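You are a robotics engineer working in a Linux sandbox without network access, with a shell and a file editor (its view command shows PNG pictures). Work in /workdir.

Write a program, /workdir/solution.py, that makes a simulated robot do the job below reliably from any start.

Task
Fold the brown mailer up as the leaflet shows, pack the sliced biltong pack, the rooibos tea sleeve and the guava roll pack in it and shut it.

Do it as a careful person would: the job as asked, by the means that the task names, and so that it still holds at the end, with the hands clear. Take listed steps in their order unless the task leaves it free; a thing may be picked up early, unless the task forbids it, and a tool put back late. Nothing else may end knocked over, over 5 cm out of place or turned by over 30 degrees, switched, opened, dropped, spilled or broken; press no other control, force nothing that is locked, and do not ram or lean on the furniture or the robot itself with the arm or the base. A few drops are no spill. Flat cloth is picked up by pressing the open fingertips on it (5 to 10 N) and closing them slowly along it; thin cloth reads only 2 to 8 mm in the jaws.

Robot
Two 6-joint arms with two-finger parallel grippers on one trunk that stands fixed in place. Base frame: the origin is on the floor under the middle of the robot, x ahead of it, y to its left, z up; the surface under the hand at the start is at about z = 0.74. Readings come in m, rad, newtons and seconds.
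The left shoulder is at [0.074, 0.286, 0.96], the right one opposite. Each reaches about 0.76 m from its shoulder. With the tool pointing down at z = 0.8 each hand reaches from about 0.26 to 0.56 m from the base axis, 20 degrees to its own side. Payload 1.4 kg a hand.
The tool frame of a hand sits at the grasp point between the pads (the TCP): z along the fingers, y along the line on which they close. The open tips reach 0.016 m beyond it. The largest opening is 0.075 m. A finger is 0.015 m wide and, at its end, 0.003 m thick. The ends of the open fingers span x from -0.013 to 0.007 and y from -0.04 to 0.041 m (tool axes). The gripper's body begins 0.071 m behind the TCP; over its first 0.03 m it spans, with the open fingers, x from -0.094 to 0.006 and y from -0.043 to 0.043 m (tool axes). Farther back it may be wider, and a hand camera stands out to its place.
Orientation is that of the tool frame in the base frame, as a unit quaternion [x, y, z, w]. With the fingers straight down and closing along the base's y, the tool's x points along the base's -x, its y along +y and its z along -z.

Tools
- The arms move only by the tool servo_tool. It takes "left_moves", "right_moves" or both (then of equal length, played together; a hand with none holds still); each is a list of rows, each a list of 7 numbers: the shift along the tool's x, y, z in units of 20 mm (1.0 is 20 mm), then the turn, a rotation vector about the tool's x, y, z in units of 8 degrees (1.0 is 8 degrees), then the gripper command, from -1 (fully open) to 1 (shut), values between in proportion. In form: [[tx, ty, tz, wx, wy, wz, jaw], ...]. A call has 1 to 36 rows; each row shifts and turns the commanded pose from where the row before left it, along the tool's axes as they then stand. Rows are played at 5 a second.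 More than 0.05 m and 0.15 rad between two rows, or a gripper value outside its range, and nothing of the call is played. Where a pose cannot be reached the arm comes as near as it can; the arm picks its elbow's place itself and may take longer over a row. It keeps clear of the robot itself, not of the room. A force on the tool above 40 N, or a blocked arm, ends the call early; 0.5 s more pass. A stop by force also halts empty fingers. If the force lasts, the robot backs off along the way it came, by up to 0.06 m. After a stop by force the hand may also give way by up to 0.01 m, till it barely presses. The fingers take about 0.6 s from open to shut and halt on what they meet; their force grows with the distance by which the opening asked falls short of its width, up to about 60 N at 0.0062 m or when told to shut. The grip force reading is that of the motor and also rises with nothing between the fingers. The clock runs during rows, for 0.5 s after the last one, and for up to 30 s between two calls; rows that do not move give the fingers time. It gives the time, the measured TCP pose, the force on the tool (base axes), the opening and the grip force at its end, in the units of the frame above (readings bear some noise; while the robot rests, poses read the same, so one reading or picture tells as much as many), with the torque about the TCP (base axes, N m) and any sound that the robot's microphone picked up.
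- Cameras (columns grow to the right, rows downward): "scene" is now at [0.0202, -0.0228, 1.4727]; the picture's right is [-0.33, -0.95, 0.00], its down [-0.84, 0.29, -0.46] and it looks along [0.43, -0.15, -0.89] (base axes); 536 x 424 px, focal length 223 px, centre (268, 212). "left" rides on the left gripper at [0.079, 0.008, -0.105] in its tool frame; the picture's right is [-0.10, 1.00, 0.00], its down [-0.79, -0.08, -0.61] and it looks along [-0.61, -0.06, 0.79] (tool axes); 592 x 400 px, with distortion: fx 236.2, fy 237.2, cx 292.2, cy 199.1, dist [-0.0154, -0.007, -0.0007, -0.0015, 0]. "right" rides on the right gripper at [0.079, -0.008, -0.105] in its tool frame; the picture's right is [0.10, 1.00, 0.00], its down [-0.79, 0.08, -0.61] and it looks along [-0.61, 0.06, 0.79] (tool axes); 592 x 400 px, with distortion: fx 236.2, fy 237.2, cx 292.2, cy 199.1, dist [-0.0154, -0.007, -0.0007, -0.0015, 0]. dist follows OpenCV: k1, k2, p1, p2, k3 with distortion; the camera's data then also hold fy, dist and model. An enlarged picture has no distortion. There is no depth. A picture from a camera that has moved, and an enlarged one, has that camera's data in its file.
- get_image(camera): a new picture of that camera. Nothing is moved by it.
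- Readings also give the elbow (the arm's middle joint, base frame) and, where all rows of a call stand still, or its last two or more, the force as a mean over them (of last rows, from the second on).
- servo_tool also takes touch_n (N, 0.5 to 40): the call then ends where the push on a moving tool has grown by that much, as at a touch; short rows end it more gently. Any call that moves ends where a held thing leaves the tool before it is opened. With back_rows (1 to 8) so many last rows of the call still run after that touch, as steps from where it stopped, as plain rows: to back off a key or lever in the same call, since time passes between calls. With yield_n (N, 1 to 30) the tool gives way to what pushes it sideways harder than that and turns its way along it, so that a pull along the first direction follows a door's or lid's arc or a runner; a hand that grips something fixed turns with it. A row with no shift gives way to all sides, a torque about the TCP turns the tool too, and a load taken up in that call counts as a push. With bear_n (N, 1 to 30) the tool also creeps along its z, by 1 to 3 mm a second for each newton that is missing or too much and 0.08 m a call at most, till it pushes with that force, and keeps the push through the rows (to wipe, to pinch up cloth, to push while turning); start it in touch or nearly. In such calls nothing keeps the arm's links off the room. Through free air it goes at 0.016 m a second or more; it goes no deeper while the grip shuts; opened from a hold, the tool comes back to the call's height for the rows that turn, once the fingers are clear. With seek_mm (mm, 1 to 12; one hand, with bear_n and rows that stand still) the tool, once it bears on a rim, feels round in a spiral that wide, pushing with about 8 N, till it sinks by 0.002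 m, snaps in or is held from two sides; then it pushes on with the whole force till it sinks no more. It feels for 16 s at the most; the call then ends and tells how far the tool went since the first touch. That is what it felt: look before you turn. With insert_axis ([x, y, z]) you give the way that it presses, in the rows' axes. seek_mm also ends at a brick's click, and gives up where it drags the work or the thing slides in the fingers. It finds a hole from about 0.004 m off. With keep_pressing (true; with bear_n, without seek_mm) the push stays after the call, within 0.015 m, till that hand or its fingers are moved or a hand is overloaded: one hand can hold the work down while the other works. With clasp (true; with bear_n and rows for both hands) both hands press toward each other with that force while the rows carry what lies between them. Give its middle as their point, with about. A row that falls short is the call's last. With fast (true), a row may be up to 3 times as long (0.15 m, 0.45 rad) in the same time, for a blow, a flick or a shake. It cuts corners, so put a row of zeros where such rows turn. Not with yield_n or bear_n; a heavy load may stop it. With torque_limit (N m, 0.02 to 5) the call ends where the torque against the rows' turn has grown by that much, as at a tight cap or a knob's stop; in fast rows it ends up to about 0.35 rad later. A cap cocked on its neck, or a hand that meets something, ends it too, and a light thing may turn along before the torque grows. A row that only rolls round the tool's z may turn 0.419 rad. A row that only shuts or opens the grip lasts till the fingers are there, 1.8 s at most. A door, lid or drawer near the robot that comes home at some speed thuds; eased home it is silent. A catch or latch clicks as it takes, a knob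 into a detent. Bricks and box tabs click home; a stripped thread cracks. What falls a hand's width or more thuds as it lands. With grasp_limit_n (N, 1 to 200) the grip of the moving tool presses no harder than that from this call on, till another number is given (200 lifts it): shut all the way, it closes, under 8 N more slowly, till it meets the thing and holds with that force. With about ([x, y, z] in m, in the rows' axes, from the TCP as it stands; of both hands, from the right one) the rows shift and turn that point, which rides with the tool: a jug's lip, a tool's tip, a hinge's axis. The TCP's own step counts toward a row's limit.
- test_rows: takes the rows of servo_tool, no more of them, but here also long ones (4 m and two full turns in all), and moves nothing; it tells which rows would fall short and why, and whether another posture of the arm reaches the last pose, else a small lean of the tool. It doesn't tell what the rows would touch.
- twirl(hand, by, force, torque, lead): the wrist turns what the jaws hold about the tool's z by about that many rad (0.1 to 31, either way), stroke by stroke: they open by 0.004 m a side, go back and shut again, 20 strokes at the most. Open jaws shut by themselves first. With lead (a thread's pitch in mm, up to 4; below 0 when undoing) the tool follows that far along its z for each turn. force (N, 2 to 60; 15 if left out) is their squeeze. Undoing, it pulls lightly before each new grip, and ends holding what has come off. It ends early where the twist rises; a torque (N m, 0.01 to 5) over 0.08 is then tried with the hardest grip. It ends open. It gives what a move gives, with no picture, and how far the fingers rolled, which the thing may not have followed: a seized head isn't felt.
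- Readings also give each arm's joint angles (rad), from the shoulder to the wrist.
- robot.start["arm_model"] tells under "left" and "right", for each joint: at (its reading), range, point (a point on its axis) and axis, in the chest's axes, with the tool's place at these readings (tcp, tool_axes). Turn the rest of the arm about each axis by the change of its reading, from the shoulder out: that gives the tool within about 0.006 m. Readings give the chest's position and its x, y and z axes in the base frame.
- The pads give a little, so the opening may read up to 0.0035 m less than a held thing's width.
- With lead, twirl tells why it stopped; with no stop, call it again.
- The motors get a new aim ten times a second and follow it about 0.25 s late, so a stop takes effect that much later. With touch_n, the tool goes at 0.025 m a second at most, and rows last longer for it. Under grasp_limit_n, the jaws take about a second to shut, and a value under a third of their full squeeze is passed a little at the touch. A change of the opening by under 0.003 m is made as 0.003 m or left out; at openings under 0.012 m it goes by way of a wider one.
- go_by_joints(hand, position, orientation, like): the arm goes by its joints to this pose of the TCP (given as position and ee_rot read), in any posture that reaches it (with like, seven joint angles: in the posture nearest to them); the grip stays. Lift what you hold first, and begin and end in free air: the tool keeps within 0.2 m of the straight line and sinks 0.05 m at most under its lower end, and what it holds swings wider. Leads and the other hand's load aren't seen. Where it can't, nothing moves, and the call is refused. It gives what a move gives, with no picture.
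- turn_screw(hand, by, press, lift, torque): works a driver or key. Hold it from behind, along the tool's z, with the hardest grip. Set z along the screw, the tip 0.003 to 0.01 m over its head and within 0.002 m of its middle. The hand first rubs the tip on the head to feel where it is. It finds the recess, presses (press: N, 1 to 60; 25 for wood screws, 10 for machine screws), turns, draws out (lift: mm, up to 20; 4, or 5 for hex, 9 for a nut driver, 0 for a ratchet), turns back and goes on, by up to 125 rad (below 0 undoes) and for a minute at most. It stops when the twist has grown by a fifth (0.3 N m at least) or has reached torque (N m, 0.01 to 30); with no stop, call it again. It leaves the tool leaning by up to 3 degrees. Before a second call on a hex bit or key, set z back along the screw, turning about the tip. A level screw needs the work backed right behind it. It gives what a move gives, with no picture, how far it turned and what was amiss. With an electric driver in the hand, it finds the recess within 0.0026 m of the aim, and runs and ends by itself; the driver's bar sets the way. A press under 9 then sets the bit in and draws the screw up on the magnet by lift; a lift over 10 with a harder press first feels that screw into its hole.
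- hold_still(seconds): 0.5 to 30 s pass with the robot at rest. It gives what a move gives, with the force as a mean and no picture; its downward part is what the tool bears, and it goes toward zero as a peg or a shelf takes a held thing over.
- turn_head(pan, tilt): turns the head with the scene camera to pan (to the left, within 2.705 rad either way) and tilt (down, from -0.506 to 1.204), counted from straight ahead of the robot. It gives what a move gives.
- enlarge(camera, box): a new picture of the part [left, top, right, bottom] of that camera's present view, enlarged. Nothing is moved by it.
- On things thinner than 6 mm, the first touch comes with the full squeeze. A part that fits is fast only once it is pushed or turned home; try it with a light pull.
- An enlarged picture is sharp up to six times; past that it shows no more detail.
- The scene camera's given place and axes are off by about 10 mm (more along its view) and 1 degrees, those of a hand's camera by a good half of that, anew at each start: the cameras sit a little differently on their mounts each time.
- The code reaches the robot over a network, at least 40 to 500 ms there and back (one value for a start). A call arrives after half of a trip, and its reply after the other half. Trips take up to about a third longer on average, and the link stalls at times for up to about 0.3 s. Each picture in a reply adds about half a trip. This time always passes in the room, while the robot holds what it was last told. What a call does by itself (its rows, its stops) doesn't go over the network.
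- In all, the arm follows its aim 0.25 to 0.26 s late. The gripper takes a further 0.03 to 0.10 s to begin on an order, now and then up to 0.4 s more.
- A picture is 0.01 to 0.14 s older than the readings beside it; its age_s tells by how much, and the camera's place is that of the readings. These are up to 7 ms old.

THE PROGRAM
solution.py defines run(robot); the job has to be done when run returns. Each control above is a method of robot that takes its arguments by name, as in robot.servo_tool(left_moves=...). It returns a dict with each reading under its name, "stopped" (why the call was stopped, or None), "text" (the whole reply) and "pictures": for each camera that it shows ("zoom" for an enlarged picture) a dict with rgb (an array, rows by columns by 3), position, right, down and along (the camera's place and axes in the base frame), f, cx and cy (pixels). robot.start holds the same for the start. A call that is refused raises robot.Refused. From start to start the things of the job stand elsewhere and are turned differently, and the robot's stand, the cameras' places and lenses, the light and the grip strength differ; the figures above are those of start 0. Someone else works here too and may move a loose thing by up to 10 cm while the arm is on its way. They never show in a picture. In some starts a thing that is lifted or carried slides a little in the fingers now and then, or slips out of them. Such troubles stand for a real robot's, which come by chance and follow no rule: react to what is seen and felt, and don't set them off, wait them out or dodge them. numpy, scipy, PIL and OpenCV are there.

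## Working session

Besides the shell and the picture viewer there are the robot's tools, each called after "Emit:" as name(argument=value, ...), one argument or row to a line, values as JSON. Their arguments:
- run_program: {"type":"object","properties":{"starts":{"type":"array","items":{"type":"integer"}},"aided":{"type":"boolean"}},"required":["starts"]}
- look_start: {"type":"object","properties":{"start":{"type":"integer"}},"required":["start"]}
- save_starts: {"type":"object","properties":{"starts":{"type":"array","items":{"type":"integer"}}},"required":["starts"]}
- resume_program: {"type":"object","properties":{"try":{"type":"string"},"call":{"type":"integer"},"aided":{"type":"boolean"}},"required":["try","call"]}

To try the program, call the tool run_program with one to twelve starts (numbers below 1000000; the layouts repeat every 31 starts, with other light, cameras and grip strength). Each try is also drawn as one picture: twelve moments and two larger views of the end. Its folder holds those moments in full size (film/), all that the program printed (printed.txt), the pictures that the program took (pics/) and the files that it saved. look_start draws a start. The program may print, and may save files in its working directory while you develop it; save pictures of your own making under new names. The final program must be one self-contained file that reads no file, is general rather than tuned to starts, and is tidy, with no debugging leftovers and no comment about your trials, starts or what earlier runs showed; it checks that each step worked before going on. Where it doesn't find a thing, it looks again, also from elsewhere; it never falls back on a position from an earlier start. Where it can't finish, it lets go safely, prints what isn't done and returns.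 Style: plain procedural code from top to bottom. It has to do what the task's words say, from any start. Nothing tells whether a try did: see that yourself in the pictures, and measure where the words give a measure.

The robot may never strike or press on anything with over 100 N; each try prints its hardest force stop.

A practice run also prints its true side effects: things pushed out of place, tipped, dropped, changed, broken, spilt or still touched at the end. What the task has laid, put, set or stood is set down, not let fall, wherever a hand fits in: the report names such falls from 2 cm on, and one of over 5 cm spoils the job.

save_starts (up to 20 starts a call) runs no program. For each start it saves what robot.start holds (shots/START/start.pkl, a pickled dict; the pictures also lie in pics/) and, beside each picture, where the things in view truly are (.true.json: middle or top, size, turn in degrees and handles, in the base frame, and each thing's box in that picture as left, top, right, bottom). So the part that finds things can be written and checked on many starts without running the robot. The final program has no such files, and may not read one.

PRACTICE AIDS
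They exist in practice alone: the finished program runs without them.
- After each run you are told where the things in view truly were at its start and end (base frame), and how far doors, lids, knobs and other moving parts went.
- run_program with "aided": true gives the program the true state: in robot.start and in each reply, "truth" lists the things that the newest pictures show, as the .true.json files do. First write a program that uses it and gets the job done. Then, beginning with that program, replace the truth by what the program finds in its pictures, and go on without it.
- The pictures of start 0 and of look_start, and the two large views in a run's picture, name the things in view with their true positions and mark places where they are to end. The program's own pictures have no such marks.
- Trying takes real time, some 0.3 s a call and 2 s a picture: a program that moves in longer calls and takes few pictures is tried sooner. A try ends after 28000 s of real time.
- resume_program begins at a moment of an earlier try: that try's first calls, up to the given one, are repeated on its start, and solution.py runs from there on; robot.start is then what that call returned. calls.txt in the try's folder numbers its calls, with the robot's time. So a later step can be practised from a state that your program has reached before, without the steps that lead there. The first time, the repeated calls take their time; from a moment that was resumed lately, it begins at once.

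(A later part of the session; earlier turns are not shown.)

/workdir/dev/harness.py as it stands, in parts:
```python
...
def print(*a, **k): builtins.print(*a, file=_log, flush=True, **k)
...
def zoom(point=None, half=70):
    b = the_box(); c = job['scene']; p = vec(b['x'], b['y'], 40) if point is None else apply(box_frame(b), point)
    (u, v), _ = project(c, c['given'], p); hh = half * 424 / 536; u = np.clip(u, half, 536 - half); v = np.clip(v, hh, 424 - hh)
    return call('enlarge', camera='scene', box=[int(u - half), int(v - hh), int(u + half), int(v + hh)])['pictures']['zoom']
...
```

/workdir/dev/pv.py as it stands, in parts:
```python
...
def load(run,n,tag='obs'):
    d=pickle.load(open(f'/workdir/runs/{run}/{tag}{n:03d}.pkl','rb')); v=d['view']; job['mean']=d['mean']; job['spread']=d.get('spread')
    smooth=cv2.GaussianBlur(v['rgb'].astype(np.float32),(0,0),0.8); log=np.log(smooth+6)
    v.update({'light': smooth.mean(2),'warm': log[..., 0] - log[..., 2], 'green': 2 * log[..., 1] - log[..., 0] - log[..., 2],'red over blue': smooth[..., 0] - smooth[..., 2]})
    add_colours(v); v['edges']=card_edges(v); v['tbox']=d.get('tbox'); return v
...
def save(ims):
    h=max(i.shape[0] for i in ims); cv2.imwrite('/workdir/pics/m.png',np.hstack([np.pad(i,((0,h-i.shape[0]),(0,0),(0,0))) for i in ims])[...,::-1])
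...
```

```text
truly, at the end (base frame, m): brown mailer middle [0.4, -0.005, 0.741], turned -90.0 degrees; brown mailer left wall top middle [0.4, 0.095, 0.814], turned to 91.0 degrees (shut 90.0, open 0.0); brown mailer right wall top middle [0.4, -0.106, 0.814], turned to 92.9 degrees (shut 90.0, open 0.0); brown mailer left front ear middle [0.366, 0.095, 0.777], turned to 89.6 degrees (shut 90.0, open 0.0); brown mailer left outer wall middle [0.4, 0.098, 0.778], turned to 89.6 degrees (shut 90.0, open 0.0); brown mailer left lid wing middle [0.401, 0.082, 0.785], turned to 98.8 degrees (shut 90.0, open 0.0); brown mailer right front ear middle [0.366, -0.106, 0.777], turned to 89.6 degrees (shut 90.0, open 0.0); brown mailer left inner wall middle [0.4, 0.091, 0.778], turned to 88.4 degrees (shut 90.0, open 0.0); brown mailer right outer wall middle [0.4, -0.109, 0.778], turned to 89.6 degrees (shut 90.0, open 0.0); brown mailer right lid wing middle [0.402, -0.093, 0.785], turned to 99.0 degrees (shut 90.0, open 0.0); brown mailer right inner wall middle [0.4, -0.102, 0.778], turned to 86.5 degrees (shut 90.0, open 0.0); brown mailer lid middle [0.4, -0.005, 0.812], turned to 91.2 degrees (shut 90.0, open 0.0); brown mailer front wall middle [0.338, -0.006, 0.778], turned to 89.3 degrees (shut 90.0, open 0.0); brown mailer tuck flap middle [0.341, -0.006, 0.777], turned to 88.4 degrees (shut 90.0, open 0.0); brown mailer back wall middle [0.461, -0.005, 0.778], turned to 91.0 degrees (shut 90.0, open 0.0)
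truly, parts that move: brown mailer right inner wall turns from 90 (shut) to 0 (open) degrees: 0 at the start, -0.1 to 110 on the way, 86.5 at the end; brown mailer right wall top turns from 90 (shut) to 0 (open) degrees: 0 at the start, 0 to 98.7 on the way, 92.9 at the end; brown mailer left front ear turns from 90 (shut) to 0 (open) degrees: -0 at the start, -76.4 to 172 on the way, 89.6 at the end; brown mailer left outer wall turns from 90 (shut) to 0 (open) degrees: 0 at the start, 0 to 90.4 on the way, 89.6 at the end; brown mailer right outer wall turns from 90 (shut) to 0 (open) degrees: -0 at the start, -0 to 90.3 on the way, 89.6 at the end; brown mailer left wall top turns from 90 (shut) to 0 (open) degrees: 0 at the start, 0 to 99 on the way, 91 at the end; brown mailer front wall turns from 90 (shut) to 0 (open) degrees: 0 at the start, 0 to 160.7 on the way, 89.3 at the end; brown mailer right back ear turns from 90 (shut) to 0 (open) degrees: 0 at the start, 0 to 172 on the way, 89.6 at the end
The mailer is folded, packed and shut.

start 319: the program ran to its end; ended at 701 s after 354 calls; force stops 0; side effects: none; picture: runs/111_start319/film.png
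truly, at the start (base frame, m): brown mailer middle [0.289, -0.123, 0.741], turned -102.0 degrees; sliced biltong pack middle [0.356, 0.348, 0.748], turned 42.0 degrees; brown mailer inside top [0.293, -0.124, 0.743], turned -102.0 degrees; rooibos tea sleeve middle [0.552, -0.387, 0.749], turned -5.0 degrees; guava roll pack middle [0.41, -0.477, 0.748], turned -50.0 degrees; brown mailer left outer wall middle [0.318, 0.014, 0.741], turned to 0.0 degrees (shut 90.0, open 0.0); brown mailer left front ear middle [0.221, 0.022, 0.741], turned to -0.0 degrees (shut 90.0, open 0.0); brown mailer left wall top middle [0.327, 0.053, 0.741], turned to 0.0 degrees (shut 90.0, open 0.0); brown mailer left inner wall middle [0.335, 0.091, 0.741], turned to 0.0 degrees (shut 90.0, open 0.0); brown mailer left back ear middle [0.41, -0.019, 0.741], turned to 0.0 degrees (shut 90.0, open 0.0); brown mailer front wall middle [0.193, -0.102, 0.741], turned to 0.0 degrees (shut 90.0, open 0.0); brown mailer right outer wall middle [0.259, -0.26, 0.741], turned to 0.0 degrees (shut 90.0, open 0.0); brown mailer right back ear middle [0.356, -0.268, 0.741], turned to 0.0 degrees (shut 90.0, open 0.0); brown mailer right wall top middle [0.251, -0.299, 0.741], turned to 0.0 degrees (shut 90.0, open 0.0); brown mailer right inner wall middle [0.242, -0.337, 0.741], turned to 0.0 degrees (shut 90.0, open 0.0); brown mailer back wall middle [0.385, -0.144, 0.741], turned to -0.0 degrees (shut 90.0, open 0.0)
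truly, at the end (base frame, m): brown mailer middle [0.4, -0.003, 0.741], turned -88.0 degrees; brown mailer right wall top middle [0.404, -0.103, 0.814], turned to 90.6 degrees (shut 90.0, open 0.0); brown mailer left wall top middle [0.397, 0.097, 0.815], turned to 89.3 degrees (shut 90.0, open 0.0); brown mailer right front ear middle [0.37, -0.104, 0.777], turned to 89.6 degrees (shut 90.0, open 0.0); brown mailer right outer wall middle [0.404, -0.106, 0.778], turned to 89.6 degrees (shut 90.0, open 0.0); brown mailer right lid wing middle [0.405, -0.09, 0.785], turned to 99.4 degrees (shut 90.0, open 0.0); brown mailer right inner wall middle [0.404, -0.099, 0.778], turned to 88.9 degrees (shut 90.0, open 0.0); brown mailer left front ear middle [0.362, 0.096, 0.777], turned to 89.6 degrees (shut 90.0, open 0.0); brown mailer left outer wall middle [0.396, 0.101, 0.778], turned to 89.6 degrees (shut 90.0, open 0.0); brown mailer left lid wing middle [0.398, 0.085, 0.785], turned to 99.3 degrees (shut 90.0, open 0.0); brown mailer left inner wall middle [0.397, 0.093, 0.779], turned to 90.1 degrees (shut 90.0, open 0.0); brown mailer lid middle [0.401, -0.003, 0.812], turned to 91.3 degrees (shut 90.0, open 0.0); brown mailer front wall middle [0.338, -0.005, 0.778], turned to 89.4 degrees (shut 90.0, open 0.0); brown mailer tuck flap middle [0.341, -0.005, 0.777], turned to 88.4 degrees (shut 90.0, open 0.0); brown mailer back wall middle [0.461, -0.001, 0.778], turned to 90.9 degrees (shut 90.0, open 0.0)
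truly, parts that move: brown mailer left outer wall turns from 90 (shut) to 0 (open) degrees: 0 at the start, 0 to 90.4 on the way, 89.6 at the end; brown mailer left front ear turns from 90 (shut) to 0 (open) degrees: -0 at the start, -77.4 to 172.1 on the way, 89.6 at the end; brown mailer left wall top turns from 90 (shut) to 0 (open) degrees: 0 at the start, 0 to 98.6 on the way, 89.3 at the end; brown mailer left inner wall turns from 90 (shut) to 0 (open) degrees: 0 at the start, -0.1 to 111.2 on the way, 90.1 at the end; brown mailer left back ear turns from 90 (shut) to 0 (open) degrees: 0 at the start, 0 to 172 on the way, 89.6 at the end; brown mailer front wall turns from 90 (shut) to 0 (open) degrees: 0 at the start, 0 to 161 on the way, 89.4 at the end; brown mailer right outer wall turns from 90 (shut) to 0 (open) degrees: 0 at the start, 0 to 90.3 on the way, 89.6 at the end; brown mailer right back ear turns from 90 (shut) to 0 (open) degrees: 0 at the start, 0 to 172 on the way, 89.6 at the end
The mailer is folded, packed and shut.

start 321: the program ran to its end; ended at 680 s after 367 calls; force stops 0; side effects: none; picture: runs/111_start321/film.png
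truly, at the start (base frame, m): brown mailer middle [0.275, -0.123, 0.741], turned -67.0 degrees; sliced biltong pack middle [0.461, 0.26, 0.748], turned -170.0 degrees; brown mailer inside top [0.279, -0.121, 0.743], turned -67.0 degrees; rooibos tea sleeve middle [0.515, -0.447, 0.749], turned 170.0 degrees; guava roll pack middle [0.243, -0.427, 0.748], turned 123.0 degrees; brown mailer left back ear middle [0.314, 0.033, 0.741], turned to 0.0 degrees (shut 90.0, open 0.0); brown mailer left outer wall middle [0.22, 0.006, 0.741], turned to 0.0 degrees (shut 90.0, open 0.0); brown mailer right front ear middle [0.236, -0.278, 0.741], turned to -0.0 degrees (shut 90.0, open 0.0); brown mailer right wall top middle [0.346, -0.288, 0.741], turned to 0.0 degrees (shut 90.0, open 0.0); brown mailer left wall top middle [0.205, 0.043, 0.741], turned to 0.0 degrees (shut 90.0, open 0.0); brown mailer right inner wall middle [0.361, -0.324, 0.741], turned to 0.0 degrees (shut 90.0, open 0.0); brown mailer right outer wall middle [0.33, -0.251, 0.741], turned to -0.0 degrees (shut 90.0, open 0.0); brown mailer left inner wall middle [0.189, 0.079, 0.741], turned to 0.0 degrees (shut 90.0, open 0.0); brown mailer back wall middle [0.365, -0.084, 0.741], turned to -0.0 degrees (shut 90.0, open 0.0); brown mailer left lid wing middle [0.407, 0.063, 0.741], turned to 0.0 degrees (shut 90.0, open 0.0); brown mailer left front ear middle [0.136, -0.043, 0.741], turned to -0.0 degrees (shut 90.0, open 0.0)
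truly, at the end (base frame, m): brown mailer right wall top middle [0.413, -0.104, 0.814], turned to 90.4 degrees (shut 90.0, open 0.0); brown mailer left wall top middle [0.411, 0.097, 0.815], turned to 89.3 degrees (shut 90.0, open 0.0); brown mailer right front ear middle [0.379, -0.104, 0.777], turned to 89.6 degrees (shut 90.0, open 0.0); brown mailer right outer wall middle [0.413, -0.107, 0.778], turned to 89.6 degrees (shut 90.0, open 0.0); brown mailer right lid wing middle [0.414, -0.091, 0.785], turned to 99.1 degrees (shut 90.0, open 0.0); brown mailer left outer wall middle [0.411, 0.1, 0.778], turned to 89.6 degrees (shut 90.0, open 0.0); brown mailer left lid wing middle [0.413, 0.084, 0.785], turned to 99.2 degrees (shut 90.0, open 0.0); brown mailer right inner wall middle [0.413, -0.1, 0.778], turned to 89.0 degrees (shut 90.0, open 0.0); brown mailer left inner wall middle [0.411, 0.093, 0.779], turned to 90.2 degrees (shut 90.0, open 0.0); brown mailer lid middle [0.412, -0.003, 0.812], turned to 91.4 degrees (shut 90.0, open 0.0); brown mailer front wall middle [0.35, -0.004, 0.778], turned to 89.4 degrees (shut 90.0, open 0.0); brown mailer tuck flap middle [0.353, -0.004, 0.777], turned to 88.3 degrees (shut 90.0, open 0.0); brown mailer back wall middle [0.473, -0.003, 0.778], turned to 90.9 degrees (shut 90.0, open 0.0)
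truly, parts that move: brown mailer left back ear turns from 90 (shut) to 0 (open) degrees: 0 at the start, 0 to 172 on the way, 89.6 at the end; brown mailer left outer wall turns from 90 (shut) to 0 (open) degrees: 0 at the start, 0 to 90.3 on the way, 89.6 at the end; brown mailer right front ear turns from 90 (shut) to 0 (open) degrees: -0 at the start, -77.5 to 172 on the way, 89.6 at the end; brown mailer right wall top turns from 90 (shut) to 0 (open) degrees: 0 at the start, 0 to 98.5 on the way, 90.4 at the end; brown mailer left wall top turns from 90 (shut) to 0 (open) degrees: 0 at the start, 0 to 99.1 on the way, 89.3 at the end; brown mailer right inner wall turns from 90 (shut) to 0 (open) degrees: 0 at the start, 0 to 111.6 on the way, 89 at the end; brown mailer right outer wall turns from 90 (shut) to 0 (open) degrees: -0 at the start, -0 to 90.3 on the way, 89.6 at the end; brown mailer left inner wall turns from 90 (shut) to 0 (open) degrees: 0 at the start, 0 to 110.2 on the way, 90.2 at the end
The mailer is folded, packed and shut.

start 322: the program ran to its end; ended at 908 s after 386 calls; force stops 0; side effects: none; picture: runs/111_start322/film.png
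truly, at the start (base frame, m): brown mailer middle [0.461, -0.057, 0.741], turned 61.0 degrees; sliced biltong pack middle [0.308, 0.228, 0.748], turned 31.0 degrees; brown mailer inside top [0.458, -0.055, 0.743], turned 61.0 degrees; rooibos tea sleeve middle [0.495, -0.388, 0.749], turned 152.0 degrees; guava roll pack middle [0.286, -0.487, 0.748], turned 118.0 degrees; brown mailer left inner wall middle [0.355, -0.249, 0.741], turned to 0.0 degrees (shut 90.0, open 0.0); brown mailer left wall top middle [0.374, -0.214, 0.741], turned to 0.0 degrees (shut 90.0, open 0.0); brown mailer left outer wall middle [0.393, -0.18, 0.741], turned to 0.0 degrees (shut 90.0, open 0.0); brown mailer left front ear middle [0.484, -0.216, 0.741], turned to -0.0 degrees (shut 90.0, open 0.0); brown mailer left back ear middle [0.315, -0.122, 0.741], turned to 0.0 degrees (shut 90.0, open 0.0); brown mailer right lid wing middle [0.35, 0.142, 0.741], turned to 0.0 degrees (shut 90.0, open 0.0); brown mailer left lid wing middle [0.233, -0.067, 0.741], turned to 0.0 degrees (shut 90.0, open 0.0); brown mailer front wall middle [0.547, -0.105, 0.741], turned to 0.0 degrees (shut 90.0, open 0.0); brown mailer right back ear middle [0.439, 0.101, 0.741], turned to 0.0 degrees (shut 90.0, open 0.0); brown mailer tuck flap middle [0.211, 0.083, 0.741], turned to -0.0 degrees (shut 90.0, open 0.0); brown mailer back wall middle [0.376, -0.01, 0.741], turned to -0.0 degrees (shut 90.0, open 0.0)
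truly, at the end (base frame, m): brown mailer left wall top middle [0.4, 0.105, 0.814], turned to 92.9 degrees (shut 90.0, open 0.0); brown mailer right wall top middle [0.409, -0.095, 0.814], turned to 91.0 degrees (shut 90.0, open 0.0); brown mailer left front ear middle [0.366, 0.104, 0.777], turned to 89.6 degrees (shut 90.0, open 0.0); brown mailer left outer wall middle [0.4, 0.109, 0.778], turned to 89.6 degrees (shut 90.0, open 0.0); brown mailer left lid wing middle [0.403, 0.093, 0.785], turned to 99.7 degrees (shut 90.0, open 0.0); brown mailer right front ear middle [0.374, -0.096, 0.777], turned to 90.0 degrees (shut 90.0, open 0.0); brown mailer left inner wall middle [0.401, 0.101, 0.778], turned to 86.5 degrees (shut 90.0, open 0.0); brown mailer right outer wall middle [0.409, -0.098, 0.778], turned to 89.6 degrees (shut 90.0, open 0.0); brown mailer right lid wing middle [0.41, -0.082, 0.785], turned to 100.0 degrees (shut 90.0, open 0.0); brown mailer right inner wall middle [0.408, -0.091, 0.778], turned to 88.4 degrees (shut 90.0, open 0.0); brown mailer lid middle [0.405, 0.005, 0.812], turned to 91.4 degrees (shut 90.0, open 0.0); brown mailer front wall middle [0.343, 0.003, 0.778], turned to 89.4 degrees (shut 90.0, open 0.0); brown mailer tuck flap middle [0.346, 0.003, 0.777], turned to 88.2 degrees (shut 90.0, open 0.0); brown mailer back wall middle [0.465, 0.008, 0.778], turned to 90.8 degrees (shut 90.0, open 0.0)
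truly, parts that move: brown mailer left inner wall turns from 90 (shut) to 0 (open) degrees: 0 at the start, 0 to 111.1 on the way, 86.5 at the end; brown mailer left wall top turns from 90 (shut) to 0 (open) degrees: 0 at the start, 0 to 98.8 on the way, 92.9 at the end; brown mailer left outer wall turns from 90 (shut) to 0 (open) degrees: 0 at the start, 0 to 90.3 on the way, 89.6 at the end; brown mailer left front ear turns from 90 (shut) to 0 (open) degrees: -0 at the start, -77.9 to 172 on the way, 89.6 at the end; brown mailer left back ear turns from 90 (shut) to 0 (open) degrees: 0 at the start, 0 to 172 on the way, 89.6 at the end; brown mailer right lid wing turns from 90 (shut) to 0 (open) degrees: 0 at the start, 0 to 172 on the way, 100 at the end; brown mailer left lid wing turns from 90 (shut) to 0 (open) degrees: 0 at the start, -1.6 to 172 on the way, 99.7 at the end; brown mailer front wall turns from 90 (shut) to 0 (open) degrees: 0 at the start, 0 to 161.2 on the way, 89.4 at the end
The mailer is folded, packed and shut.

start 325: the program ran to its end; ended at 821 s after 397 calls; force stops 0; side effects: none; picture: runs/111_start325/film.png
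truly, at the start (base frame, m): brown mailer middle [0.361, -0.124, 0.741], turned -104.0 degrees; sliced biltong pack middle [0.619, 0.269, 0.748], turned -106.0 degrees; brown mailer inside top [0.365, -0.125, 0.743], turned -104.0 degrees; rooibos tea sleeve middle [0.36, -0.538, 0.749], turned 67.0 degrees; guava roll pack middle [0.575, -0.371, 0.748], turned 61.0 degrees; brown mailer left front ear middle [0.298, 0.024, 0.741], turned to -0.0 degrees (shut 90.0, open 0.0); brown mailer left outer wall middle [0.395, 0.012, 0.741], turned to 0.0 degrees (shut 90.0, open 0.0); brown mailer left wall top middle [0.404, 0.051, 0.741], turned to 0.0 degrees (shut 90.0, open 0.0); brown mailer front wall middle [0.266, -0.1, 0.741], turned to 0.0 degrees (shut 90.0, open 0.0); brown mailer left inner wall middle [0.414, 0.089, 0.741], turned to 0.0 degrees (shut 90.0, open 0.0); brown mailer right wall top middle [0.317, -0.298, 0.741], turned to 0.0 degrees (shut 90.0, open 0.0); brown mailer right inner wall middle [0.308, -0.336, 0.741], turned to 0.0 degrees (shut 90.0, open 0.0); brown mailer right outer wall middle [0.327, -0.26, 0.741], turned to -0.0 degrees (shut 90.0, open 0.0); brown mailer right front ear middle [0.236, -0.224, 0.741], turned to -0.0 degrees (shut 90.0, open 0.0); brown mailer left back ear middle [0.485, -0.023, 0.741], turned to 0.0 degrees (shut 90.0, open 0.0); brown mailer right back ear middle [0.424, -0.271, 0.741], turned to 0.0 degrees (shut 90.0, open 0.0)
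truly, at the end (base frame, m): brown mailer left wall top middle [0.407, 0.098, 0.814], turned to 90.8 degrees (shut 90.0, open 0.0); brown mailer right wall top middle [0.412, -0.102, 0.815], turned to 88.5 degrees (shut 90.0, open 0.0); brown mailer left outer wall middle [0.406, 0.101, 0.778], turned to 89.6 degrees (shut 90.0, open 0.0); brown mailer left lid wing middle [0.408, 0.086, 0.785], turned to 99.1 degrees (shut 90.0, open 0.0); brown mailer right outer wall middle [0.412, -0.106, 0.778], turned to 89.6 degrees (shut 90.0, open 0.0); brown mailer right lid wing middle [0.413, -0.09, 0.785], turned to 99.5 degrees (shut 90.0, open 0.0); brown mailer left inner wall middle [0.407, 0.094, 0.778], turned to 88.7 degrees (shut 90.0, open 0.0); brown mailer right inner wall middle [0.412, -0.098, 0.779], turned to 90.9 degrees (shut 90.0, open 0.0); brown mailer lid middle [0.41, -0.002, 0.812], turned to 91.3 degrees (shut 90.0, open 0.0); brown mailer front wall middle [0.347, -0.004, 0.778], turned to 89.4 degrees (shut 90.0, open 0.0); brown mailer tuck flap middle [0.35, -0.004, 0.777], turned to 88.3 degrees (shut 90.0, open 0.0); brown mailer back wall middle [0.47, 0.0, 0.778], turned to 90.9 degrees (shut 90.0, open 0.0)
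truly, parts that move: brown mailer left front ear turns from 90 (shut) to 0 (open) degrees: -0 at the start, -77.1 to 172.1 on the way, 89.6 at the end; brown mailer left outer wall turns from 90 (shut) to 0 (open) degrees: 0 at the start, 0 to 90.3 on the way, 89.6 at the end; brown mailer left wall top turns from 90 (shut) to 0 (open) degrees: 0 at the start, 0 to 98.9 on the way, 90.8 at the end; brown mailer front wall turns from 90 (shut) to 0 (open) degrees: 0 at the start, 0 to 160.9 on the way, 89.4 at the end; brown mailer left inner wall turns from 90 (shut) to 0 (open) degrees: 0 at the start, -0.1 to 110.4 on the way, 88.7 at the end; brown mailer right wall top turns from 90 (shut) to 0 (open) degrees: 0 at the start, 0 to 89.5 on the way, 88.5 at the end; brown mailer right inner wall turns from 90 (shut) to 0 (open) degrees: 0 at the start, 0 to 111.5 on the way, 90.9 at the end; brown mailer right outer wall turns from 90 (shut) to 0 (open) degrees: -0 at the start, -0 to 90.3 on the way, 89.6 at the end
The mailer is folded, packed and shut.

start 326: the program ran to its end; ended at 783 s after 395 calls; force stops 0; side effects: none; picture: runs/111_start326/film.png
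truly, at the start (base frame, m): brown mailer middle [0.444, 0.093, 0.741], turned 41.0 degrees; sliced biltong pack middle [0.295, 0.449, 0.748], turned 49.0 degrees; brown mailer inside top [0.442, 0.096, 0.743], turned 41.0 degrees; rooibos tea sleeve middle [0.365, -0.279, 0.749], turned 158.0 degrees; guava roll pack middle [0.215, -0.27, 0.748], turned -47.0 degrees; brown mailer back wall middle [0.38, 0.168, 0.741], turned to -0.0 degrees (shut 90.0, open 0.0); brown mailer lid middle [0.317, 0.241, 0.741], turned to -0.0 degrees (shut 90.0, open 0.0); brown mailer left inner wall middle [0.278, -0.05, 0.741], turned to 0.0 degrees (shut 90.0, open 0.0); brown mailer left back ear middle [0.284, 0.083, 0.741], turned to 0.0 degrees (shut 90.0, open 0.0); brown mailer left lid wing middle [0.227, 0.163, 0.741], turned to 0.0 degrees (shut 90.0, open 0.0); brown mailer left wall top middle [0.308, -0.024, 0.741], turned to 0.0 degrees (shut 90.0, open 0.0); brown mailer right lid wing middle [0.408, 0.318, 0.741], turned to 0.0 degrees (shut 90.0, open 0.0); brown mailer right back ear middle [0.478, 0.25, 0.741], turned to 0.0 degrees (shut 90.0, open 0.0); brown mailer left outer wall middle [0.338, 0.002, 0.741], turned to 0.0 degrees (shut 90.0, open 0.0); brown mailer tuck flap middle [0.257, 0.311, 0.741], turned to -0.0 degrees (shut 90.0, open 0.0); brown mailer left front ear middle [0.41, -0.063, 0.741], turned to -0.0 degrees (shut 90.0, open 0.0)
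truly, at the end (base frame, m): brown mailer right wall top middle [0.399, -0.104, 0.815], turned to 89.6 degrees (shut 90.0, open 0.0); brown mailer left wall top middle [0.402, 0.096, 0.814], turned to 92.4 degrees (shut 90.0, open 0.0); brown mailer right front ear middle [0.365, -0.104, 0.777], turned to 89.6 degrees (shut 90.0, open 0.0); brown mailer right outer wall middle [0.399, -0.108, 0.778], turned to 89.6 degrees (shut 90.0, open 0.0); brown mailer right lid wing middle [0.4, -0.092, 0.785], turned to 99.4 degrees (shut 90.0, open 0.0); brown mailer left front ear middle [0.367, 0.096, 0.777], turned to 89.7 degrees (shut 90.0, open 0.0); brown mailer right inner wall middle [0.399, -0.101, 0.779], turned to 89.9 degrees (shut 90.0, open 0.0); brown mailer left outer wall middle [0.402, 0.099, 0.778], turned to 89.6 degrees (shut 90.0, open 0.0); brown mailer left lid wing middle [0.403, 0.083, 0.785], turned to 99.1 degrees (shut 90.0, open 0.0); brown mailer left inner wall middle [0.402, 0.092, 0.778], turned to 87.0 degrees (shut 90.0, open 0.0); brown mailer lid middle [0.401, -0.004, 0.812], turned to 91.3 degrees (shut 90.0, open 0.0); brown mailer front wall middle [0.338, -0.003, 0.778], turned to 89.3 degrees (shut 90.0, open 0.0); brown mailer tuck flap middle [0.341, -0.003, 0.777], turned to 88.3 degrees (shut 90.0, open 0.0); brown mailer back wall middle [0.461, -0.005, 0.778], turned to 90.9 degrees (shut 90.0, open 0.0); leaflet middle [0.7, -0.396, 0.873], turned -72.0 degrees
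truly, parts that move: brown mailer back wall turns from 90 (shut) to 0 (open) degrees: -0 at the start, -0 to 91 on the way, 90.9 at the end; brown mailer lid turns from 90 (shut) to 0 (open) degrees: -0 at the start, -17.3 to 91.3 on the way, 91.3 at the end; brown mailer left inner wall turns from 90 (shut) to 0 (open) degrees: 0 at the start, 0 to 110.3 on the way, 87 at the end; brown mailer left back ear turns from 90 (shut) to 0 (open) degrees: 0 at the start, 0 to 172 on the way, 89.6 at the end; brown mailer left lid wing turns from 90 (shut) to 0 (open) degrees: 0 at the start, -1.4 to 172 on the way, 99.1 at the end; brown mailer left wall top turns from 90 (shut) to 0 (open) degrees: 0 at the start, -0.1 to 98.8 on the way, 92.4 at the end; brown mailer right lid wing turns from 90 (shut) to 0 (open) degrees: 0 at the start, 0 to 172 on the way, 99.4 at the end; brown mailer right back ear turns from 90 (shut) to 0 (open) degrees: 0 at the start, 0 to 172 on the way, 89.6 at the end
The mailer is folded, packed and shut.

start 328: the program ran to its end; ended at 764 s after 367 calls; force stops 0; side effects: none; picture: runs/111_start328/film.png
truly, at the start (base frame, m): brown mailer middle [0.426, -0.124, 0.741], turned -76.0 degrees; sliced biltong pack middle [0.46, 0.325, 0.748], turned -40.0 degrees; brown mailer inside top [0.43, -0.123, 0.743], turned -76.0 degrees; rooibos tea sleeve middle [0.602, -0.276, 0.749], turned 15.0 degrees; guava roll pack middle [0.338, -0.476, 0.748], turned -16.0 degrees; brown mailer left front ear middle [0.301, -0.024, 0.741], turned to -0.0 degrees (shut 90.0, open 0.0); brown mailer left wall top middle [0.382, 0.05, 0.741], turned to 0.0 degrees (shut 90.0, open 0.0); brown mailer left outer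 wall middle [0.392, 0.012, 0.741], turned to 0.0 degrees (shut 90.0, open 0.0); brown mailer left inner wall middle [0.372, 0.088, 0.741], turned to 0.0 degrees (shut 90.0, open 0.0); brown mailer front wall middle [0.331, -0.148, 0.741], turned to 0.0 degrees (shut 90.0, open 0.0); brown mailer left back ear middle [0.488, 0.023, 0.741], turned to 0.0 degrees (shut 90.0, open 0.0); brown mailer right front ear middle [0.363, -0.271, 0.741], turned to -0.0 degrees (shut 90.0, open 0.0); brown mailer right outer wall middle [0.46, -0.26, 0.741], turned to -0.0 degrees (shut 90.0, open 0.0); brown mailer back wall middle [0.521, -0.1, 0.741], turned to -0.0 degrees (shut 90.0, open 0.0); brown mailer right wall top middle [0.47, -0.298, 0.741], turned to 0.0 degrees (shut 90.0, open 0.0); brown mailer right inner wall middle [0.479, -0.336, 0.741], turned to 0.0 degrees (shut 90.0, open 0.0)
truly, at the end (base frame, m): brown mailer middle [0.401, -0.005, 0.741], turned -89.0 degrees; brown mailer right wall top middle [0.404, -0.105, 0.814], turned to 92.8 degrees (shut 90.0, open 0.0); brown mailer left wall top middle [0.399, 0.095, 0.814], turned to 90.5 degrees (shut 90.0, open 0.0); brown mailer right front ear middle [0.369, -0.106, 0.777], turned to 89.6 degrees (shut 90.0, open 0.0); brown mailer right outer wall middle [0.404, -0.108, 0.778], turned to 89.6 degrees (shut 90.0, open 0.0); brown mailer right lid wing middle [0.405, -0.092, 0.785], turned to 99.5 degrees (shut 90.0, open 0.0); brown mailer left front ear middle [0.365, 0.094, 0.777], turned to 89.7 degrees (shut 90.0, open 0.0); brown mailer right inner wall middle [0.404, -0.101, 0.778], turned to 86.6 degrees (shut 90.0, open 0.0); brown mailer left outer wall middle [0.399, 0.099, 0.778],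 turned to 89.6 degrees (shut 90.0, open 0.0); brown mailer left lid wing middle [0.401, 0.083, 0.785], turned to 99.4 degrees (shut 90.0, open 0.0); brown mailer left inner wall middle [0.399, 0.091, 0.778], turned to 89.0 degrees (shut 90.0, open 0.0); brown mailer lid middle [0.402, -0.005, 0.812], turned to 91.3 degrees (shut 90.0, open 0.0); brown mailer front wall middle [0.34, -0.006, 0.778], turned to 89.3 degrees (shut 90.0, open 0.0); brown mailer tuck flap middle [0.343, -0.006, 0.777], turned to 88.4 degrees (shut 90.0, open 0.0); brown mailer back wall middle [0.462, -0.004, 0.778], turned to 90.9 degrees (shut 90.0, open 0.0)
truly, parts that move: brown mailer left front ear turns from 90 (shut) to 0 (open) degrees: -0 at the start, -76.4 to 172 on the way, 89.7 at the end; brown mailer left wall top turns from 90 (shut) to 0 (open) degrees: 0 at the start, 0 to 98.5 on the way, 90.5 at the end; brown mailer left outer wall turns from 90 (shut) to 0 (open) degrees: 0 at the start, 0 to 90.4 on the way, 89.6 at the end; brown mailer left inner wall turns from 90 (shut) to 0 (open) degrees: 0 at the start, 0 to 110.1 on the way, 89 at the end; brown mailer front wall turns from 90 (shut) to 0 (open) degrees: 0 at the start, 0 to 160.7 on the way, 89.3 at the end; brown mailer left back ear turns from 90 (shut) to 0 (open) degrees: 0 at the start, 0 to 172 on the way, 89.6 at the end; brown mailer right front ear turns from 90 (shut) to 0 (open) degrees: -0 at the start, -76.4 to 172 on the way, 89.6 at the end; brown mailer right outer wall turns from 90 (shut) to 0 (open) degrees: -0 at the start, -0 to 90.3 on the way, 89.6 at the end
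The mailer is folded, packed and shut.
```

```bash
cd /workdir && cat > /tmp/mm.py <<'E'
import glob,json,sys,numpy as np
from PIL import Image, ImageDraw
runs=sorted(glob.glob(f'/workdir/runs/{sys.argv[1]}_*')); W,H=222,150
M=Image.new('RGB',(W*8,H*((len(runs)+1)//2)))
for k,r in enumerate(runs):
    sel=[]
    for f in sorted(glob.glob(r+'/pics/*.png')):
        if 'left' in f[-10:] or 'right' in f[-10:]:
            P=json.load(open(f[:-4]+'.json')); p=P['position']; n=int(f.split('/')[-1][:3])
            if n>230 and abs(p[0]-0.40)<0.07 and 0.04<abs(p[1])<0.13 and 0.94<p[2]<1.0 and abs(P['along'][1])>0.3 and P['along'][2]<-0.75: sel.append(f)
    print(r[-8:],[s.split('/')[-1] for s in sel])
    sel=sel[-3:]+[sorted(glob.glob(r+'/pics/*zoom.png'))[-1]]
    for j,f in enumerate(sel):
        im=Image.open(f).convert('RGB')
        if 'zoom' not in f: im=im.crop((110,20,480,270))
        im=im.resize((W,H),Image.LANCZOS); ImageDraw.Draw(im).text((3,3),r[-3:],fill=(255,255,0)); M.paste(im,((k%2*4+j)*W,k//2*H))
M.save('/workdir/pics/m.png')
E
python /tmp/mm.py 111
```

```text
start310 []
start312 []
start313 []
start315 []
start316 []
start318 []
start319 []
start321 []
start322 []
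start325 []
start326 []
start328 []
```

View /workdir/pics/m.png

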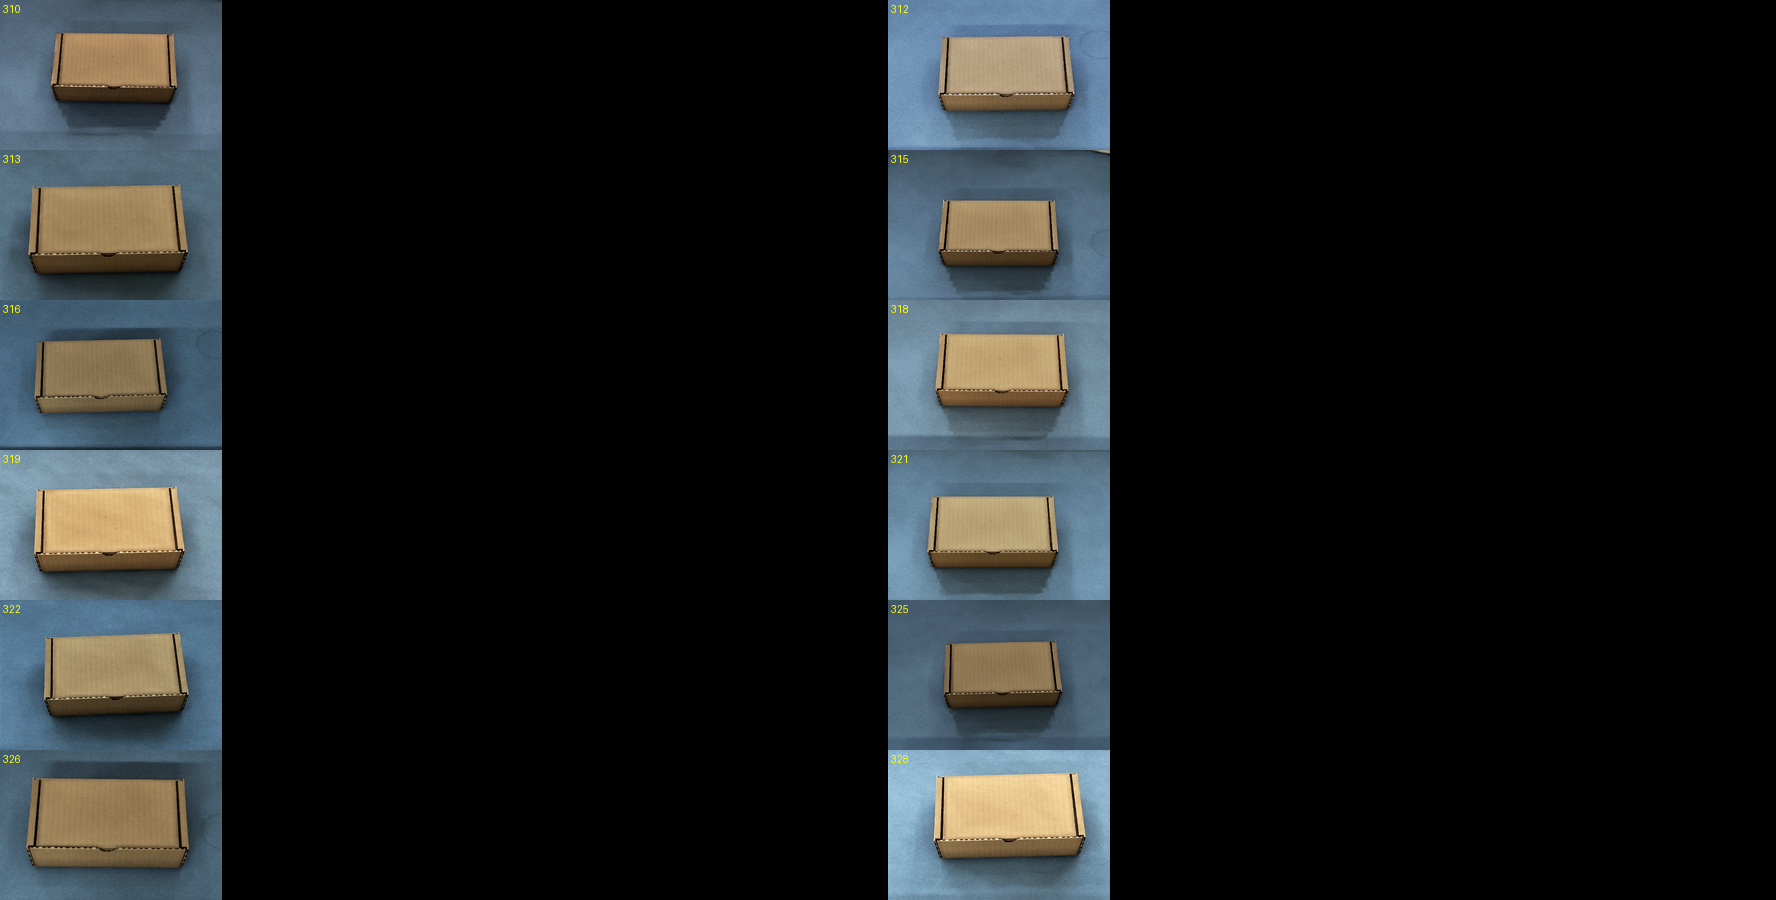

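```bash
cd /workdir && cat > /tmp/mm.py <<'E'
import glob,json,sys,numpy as np
from PIL import Image, ImageDraw
runs=sorted(glob.glob(f'/workdir/runs/{sys.argv[1]}_*')); W,H=222,150
M=Image.new('RGB',(W*6,H*((len(runs)+1)//2)))
for k,r in enumerate(runs):
    sel=[]
    for f in sorted(glob.glob(r+'/pics/*.png')):
        if 'left' in f[-10:] or 'right' in f[-10:]:
            P=json.load(open(f[:-4]+'.json')); p=np.array(P['position']); a=np.array(P['along']); n=int(f.split('/')[-1][:3])
            if n>230 and 0.3<p[0]<0.45 and abs(p[1])<0.16 and p[2]>0.93 and a[2]<-0.55: sel.append(f)
    print(r[-8:],[s.split('/')[-1][:-4] for s in sel])
    for j,f in enumerate(sel[:3]):
        im=Image.open(f).convert('RGB').crop((110,0,480,250)).resize((W,H),Image.LANCZOS); ImageDraw.Draw(im).text((3,3),r[-3:],fill=(255,255,0)); M.paste(im,((k%2*3+j)*W,k//2*H))
M.save('/workdir/pics/m.png')
E
python /tmp/mm.py 111
```

```text
start310 ['304_left', '325_right', '345_right']
start312 ['329_left', '351_right', '371_right']
start313 ['311_left', '331_right', '351_right']
start315 ['249_right', '347_left', '367_right', '416_right']
start316 ['232_right', '317_left', '338_right', '359_right']
start318 ['312_left', '332_right', '353_right']
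start319 ['289_left', '309_right', '330_right']
start321 ['301_left', '321_right', '342_right']
start322 ['324_left', '347_right', '369_right']
start325 ['338_left', '359_right', '379_right']
start326 ['242_right', '331_left', '351_right', '373_right']
start328 ['305_left', '325_right', '346_right']
```

View /workdir/pics/m.png

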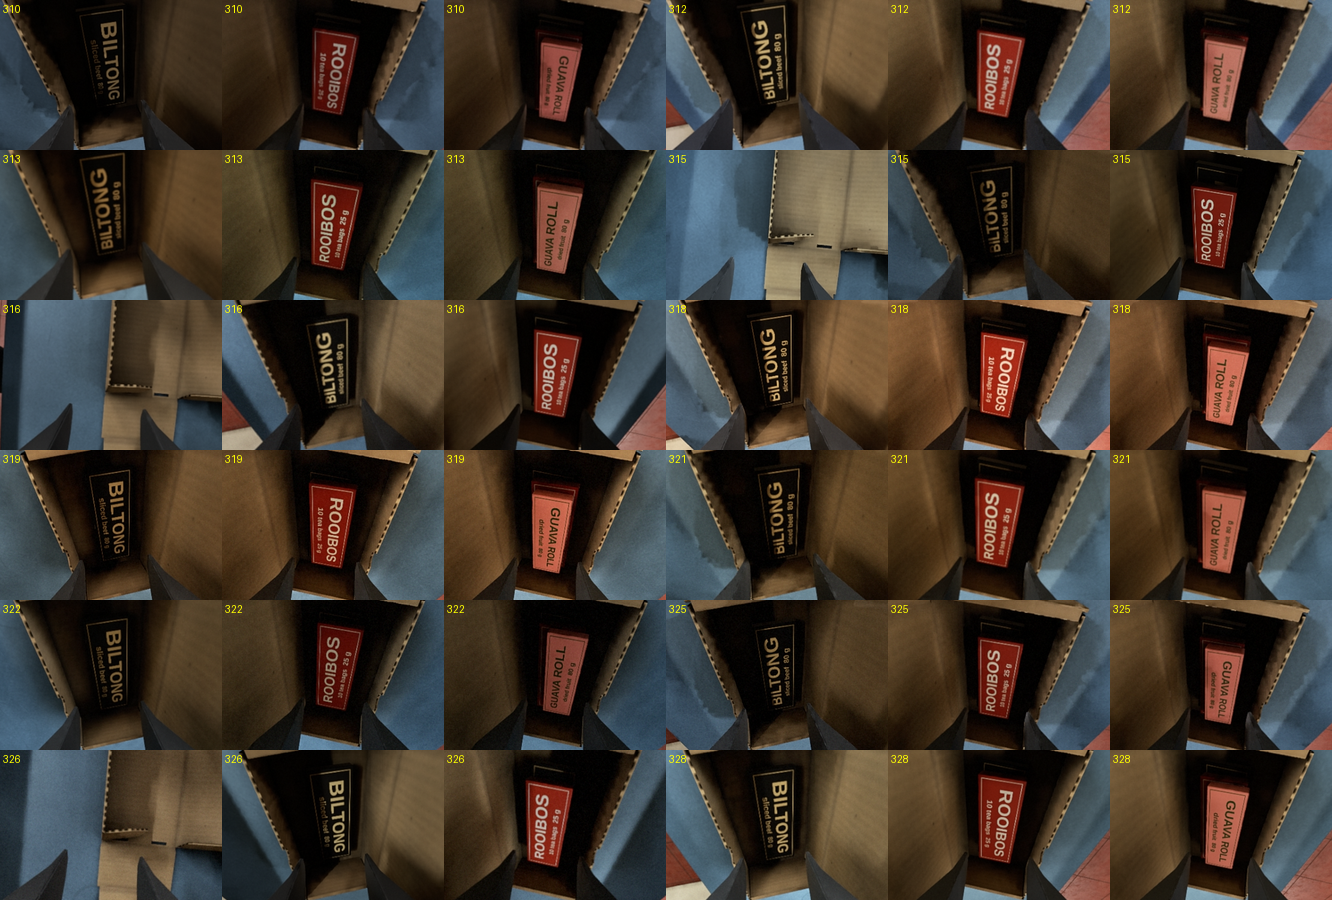

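```bash
cd /workdir && python - <<'E'
import glob
from PIL import Image, ImageDraw
fs=[f for f in sorted(glob.glob('runs/111_start315/pics/*.png')) if 368<=int(f.split('/')[-1][:3])<=416]+['runs/111_start316/pics/359_right.png','runs/111_start326/pics/373_right.png']
W,H=266,180; M=Image.new('RGB',(W*5,H*((len(fs)+4)//5)))
for k,f in enumerate(fs):
    im=Image.open(f).convert('RGB').resize((W,H),Image.LANCZOS); ImageDraw.Draw(im).text((3,3),f[14:17]+' '+f.split('/')[-1][:-4],fill=(255,255,0)); M.paste(im,(k%5*W,k//5*H))
M.save('pics/m.png'); print(len(fs))
E
sed -n '322,372p' runs/111_start315/calls.txt | awk '{print $1,$2,$4}' | tr '\n' ';'
```

```text
13
322 597.6 servo_tool;323 599.0 hold_still;324 599.0 get_image;325 601.7 servo_tool;326 604.3 servo_tool;327 605.6 hold_still;328 605.7 get_image;329 607.6 servo_tool;330 608.3 servo_tool;331 612.6 servo_tool;332 613.7 servo_tool;333 616.7 servo_tool;334 617.5 go_by_joints;335 618.2 go_by_joints;336 620.6 servo_tool;337 622.9 servo_tool;338 623.0 enlarge;339 624.4 hold_still;340 624.4 get_image;341 625.0 enlarge;342 626.4 hold_still;343 626.4 get_image;344 628.7 servo_tool;345 630.0 hold_still;346 630.1 get_image;347 632.5 servo_tool;348 633.7 servo_tool;349 636.1 servo_tool;350 637.3 servo_tool;351 638.6 hold_still;352 638.7 get_image;353 640.0 servo_tool;354 641.4 hold_still;355 641.4 get_image;356 643.3 servo_tool;357 644.1 servo_tool;358 648.5 servo_tool;359 649.7 servo_tool;360 652.0 servo_tool;361 652.1 enlarge;362 659.0 servo_tool;363 660.8 servo_tool;364 663.1 servo_tool;365 665.7 servo_tool;366 665.8 enlarge;367 667.1 servo_tool;368 669.7 servo_tool;369 671.1 hold_still;370 671.1 get_image;371 673.8 servo_tool;372 673.8 enlarge;
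```

View /workdir/pics/m.png

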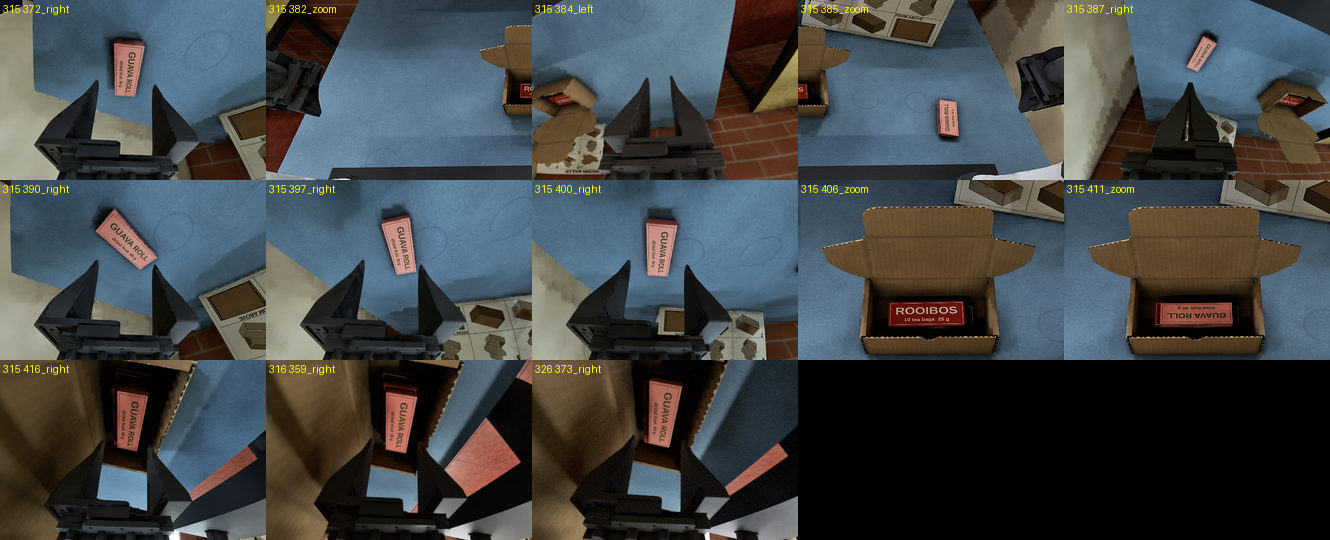

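```bash
cd /workdir && cmp solution.py dev/final_v2.py && head -24 solution.py; grep -n "#" solution.py | grep -v "# -----" | cut -c1-160; grep -n -i "truth\|open(\|pickle\|imwrite\|print(\|trial\|debug\|start [0-9]" solution.py | cut -c1-160
```

```text
"""Fold the brown mailer, pack three things into it and shut it.

Lengths are in mm and angles in degrees.  The room's frame is the robot's base
frame with z = 0 on the table.  The box's frame lies under the middle of its
floor: X to its right, Y toward its lid, Z up.
"""
import re

import cv2
import numpy as np
from scipy.ndimage import map_coordinates
from scipy.spatial import cKDTree
from scipy.spatial.transform import Rotation

HANDS = ('left', 'right')
SIDE = {'left': -1, 'right': 1}
OTHER = {'left': 'right', 'right': 'left'}
TABLE_HEIGHT = 740.0
job = {}


class GiveUp(Exception):
    """A step could not be done."""

191:# One Kalman filter holds the arms' and cameras' errors, the box's place and its creases' angles.
192:# An arm has six joint offsets, a shift, its camera's shift and turn, and a gain for sag.
1934:            print(f'Stopped: {trouble}.  Not done:', ', '.join(name for name, _ in STEPS[done:]) + '.')
1936:    print('The mailer is folded, packed and shut.')
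```

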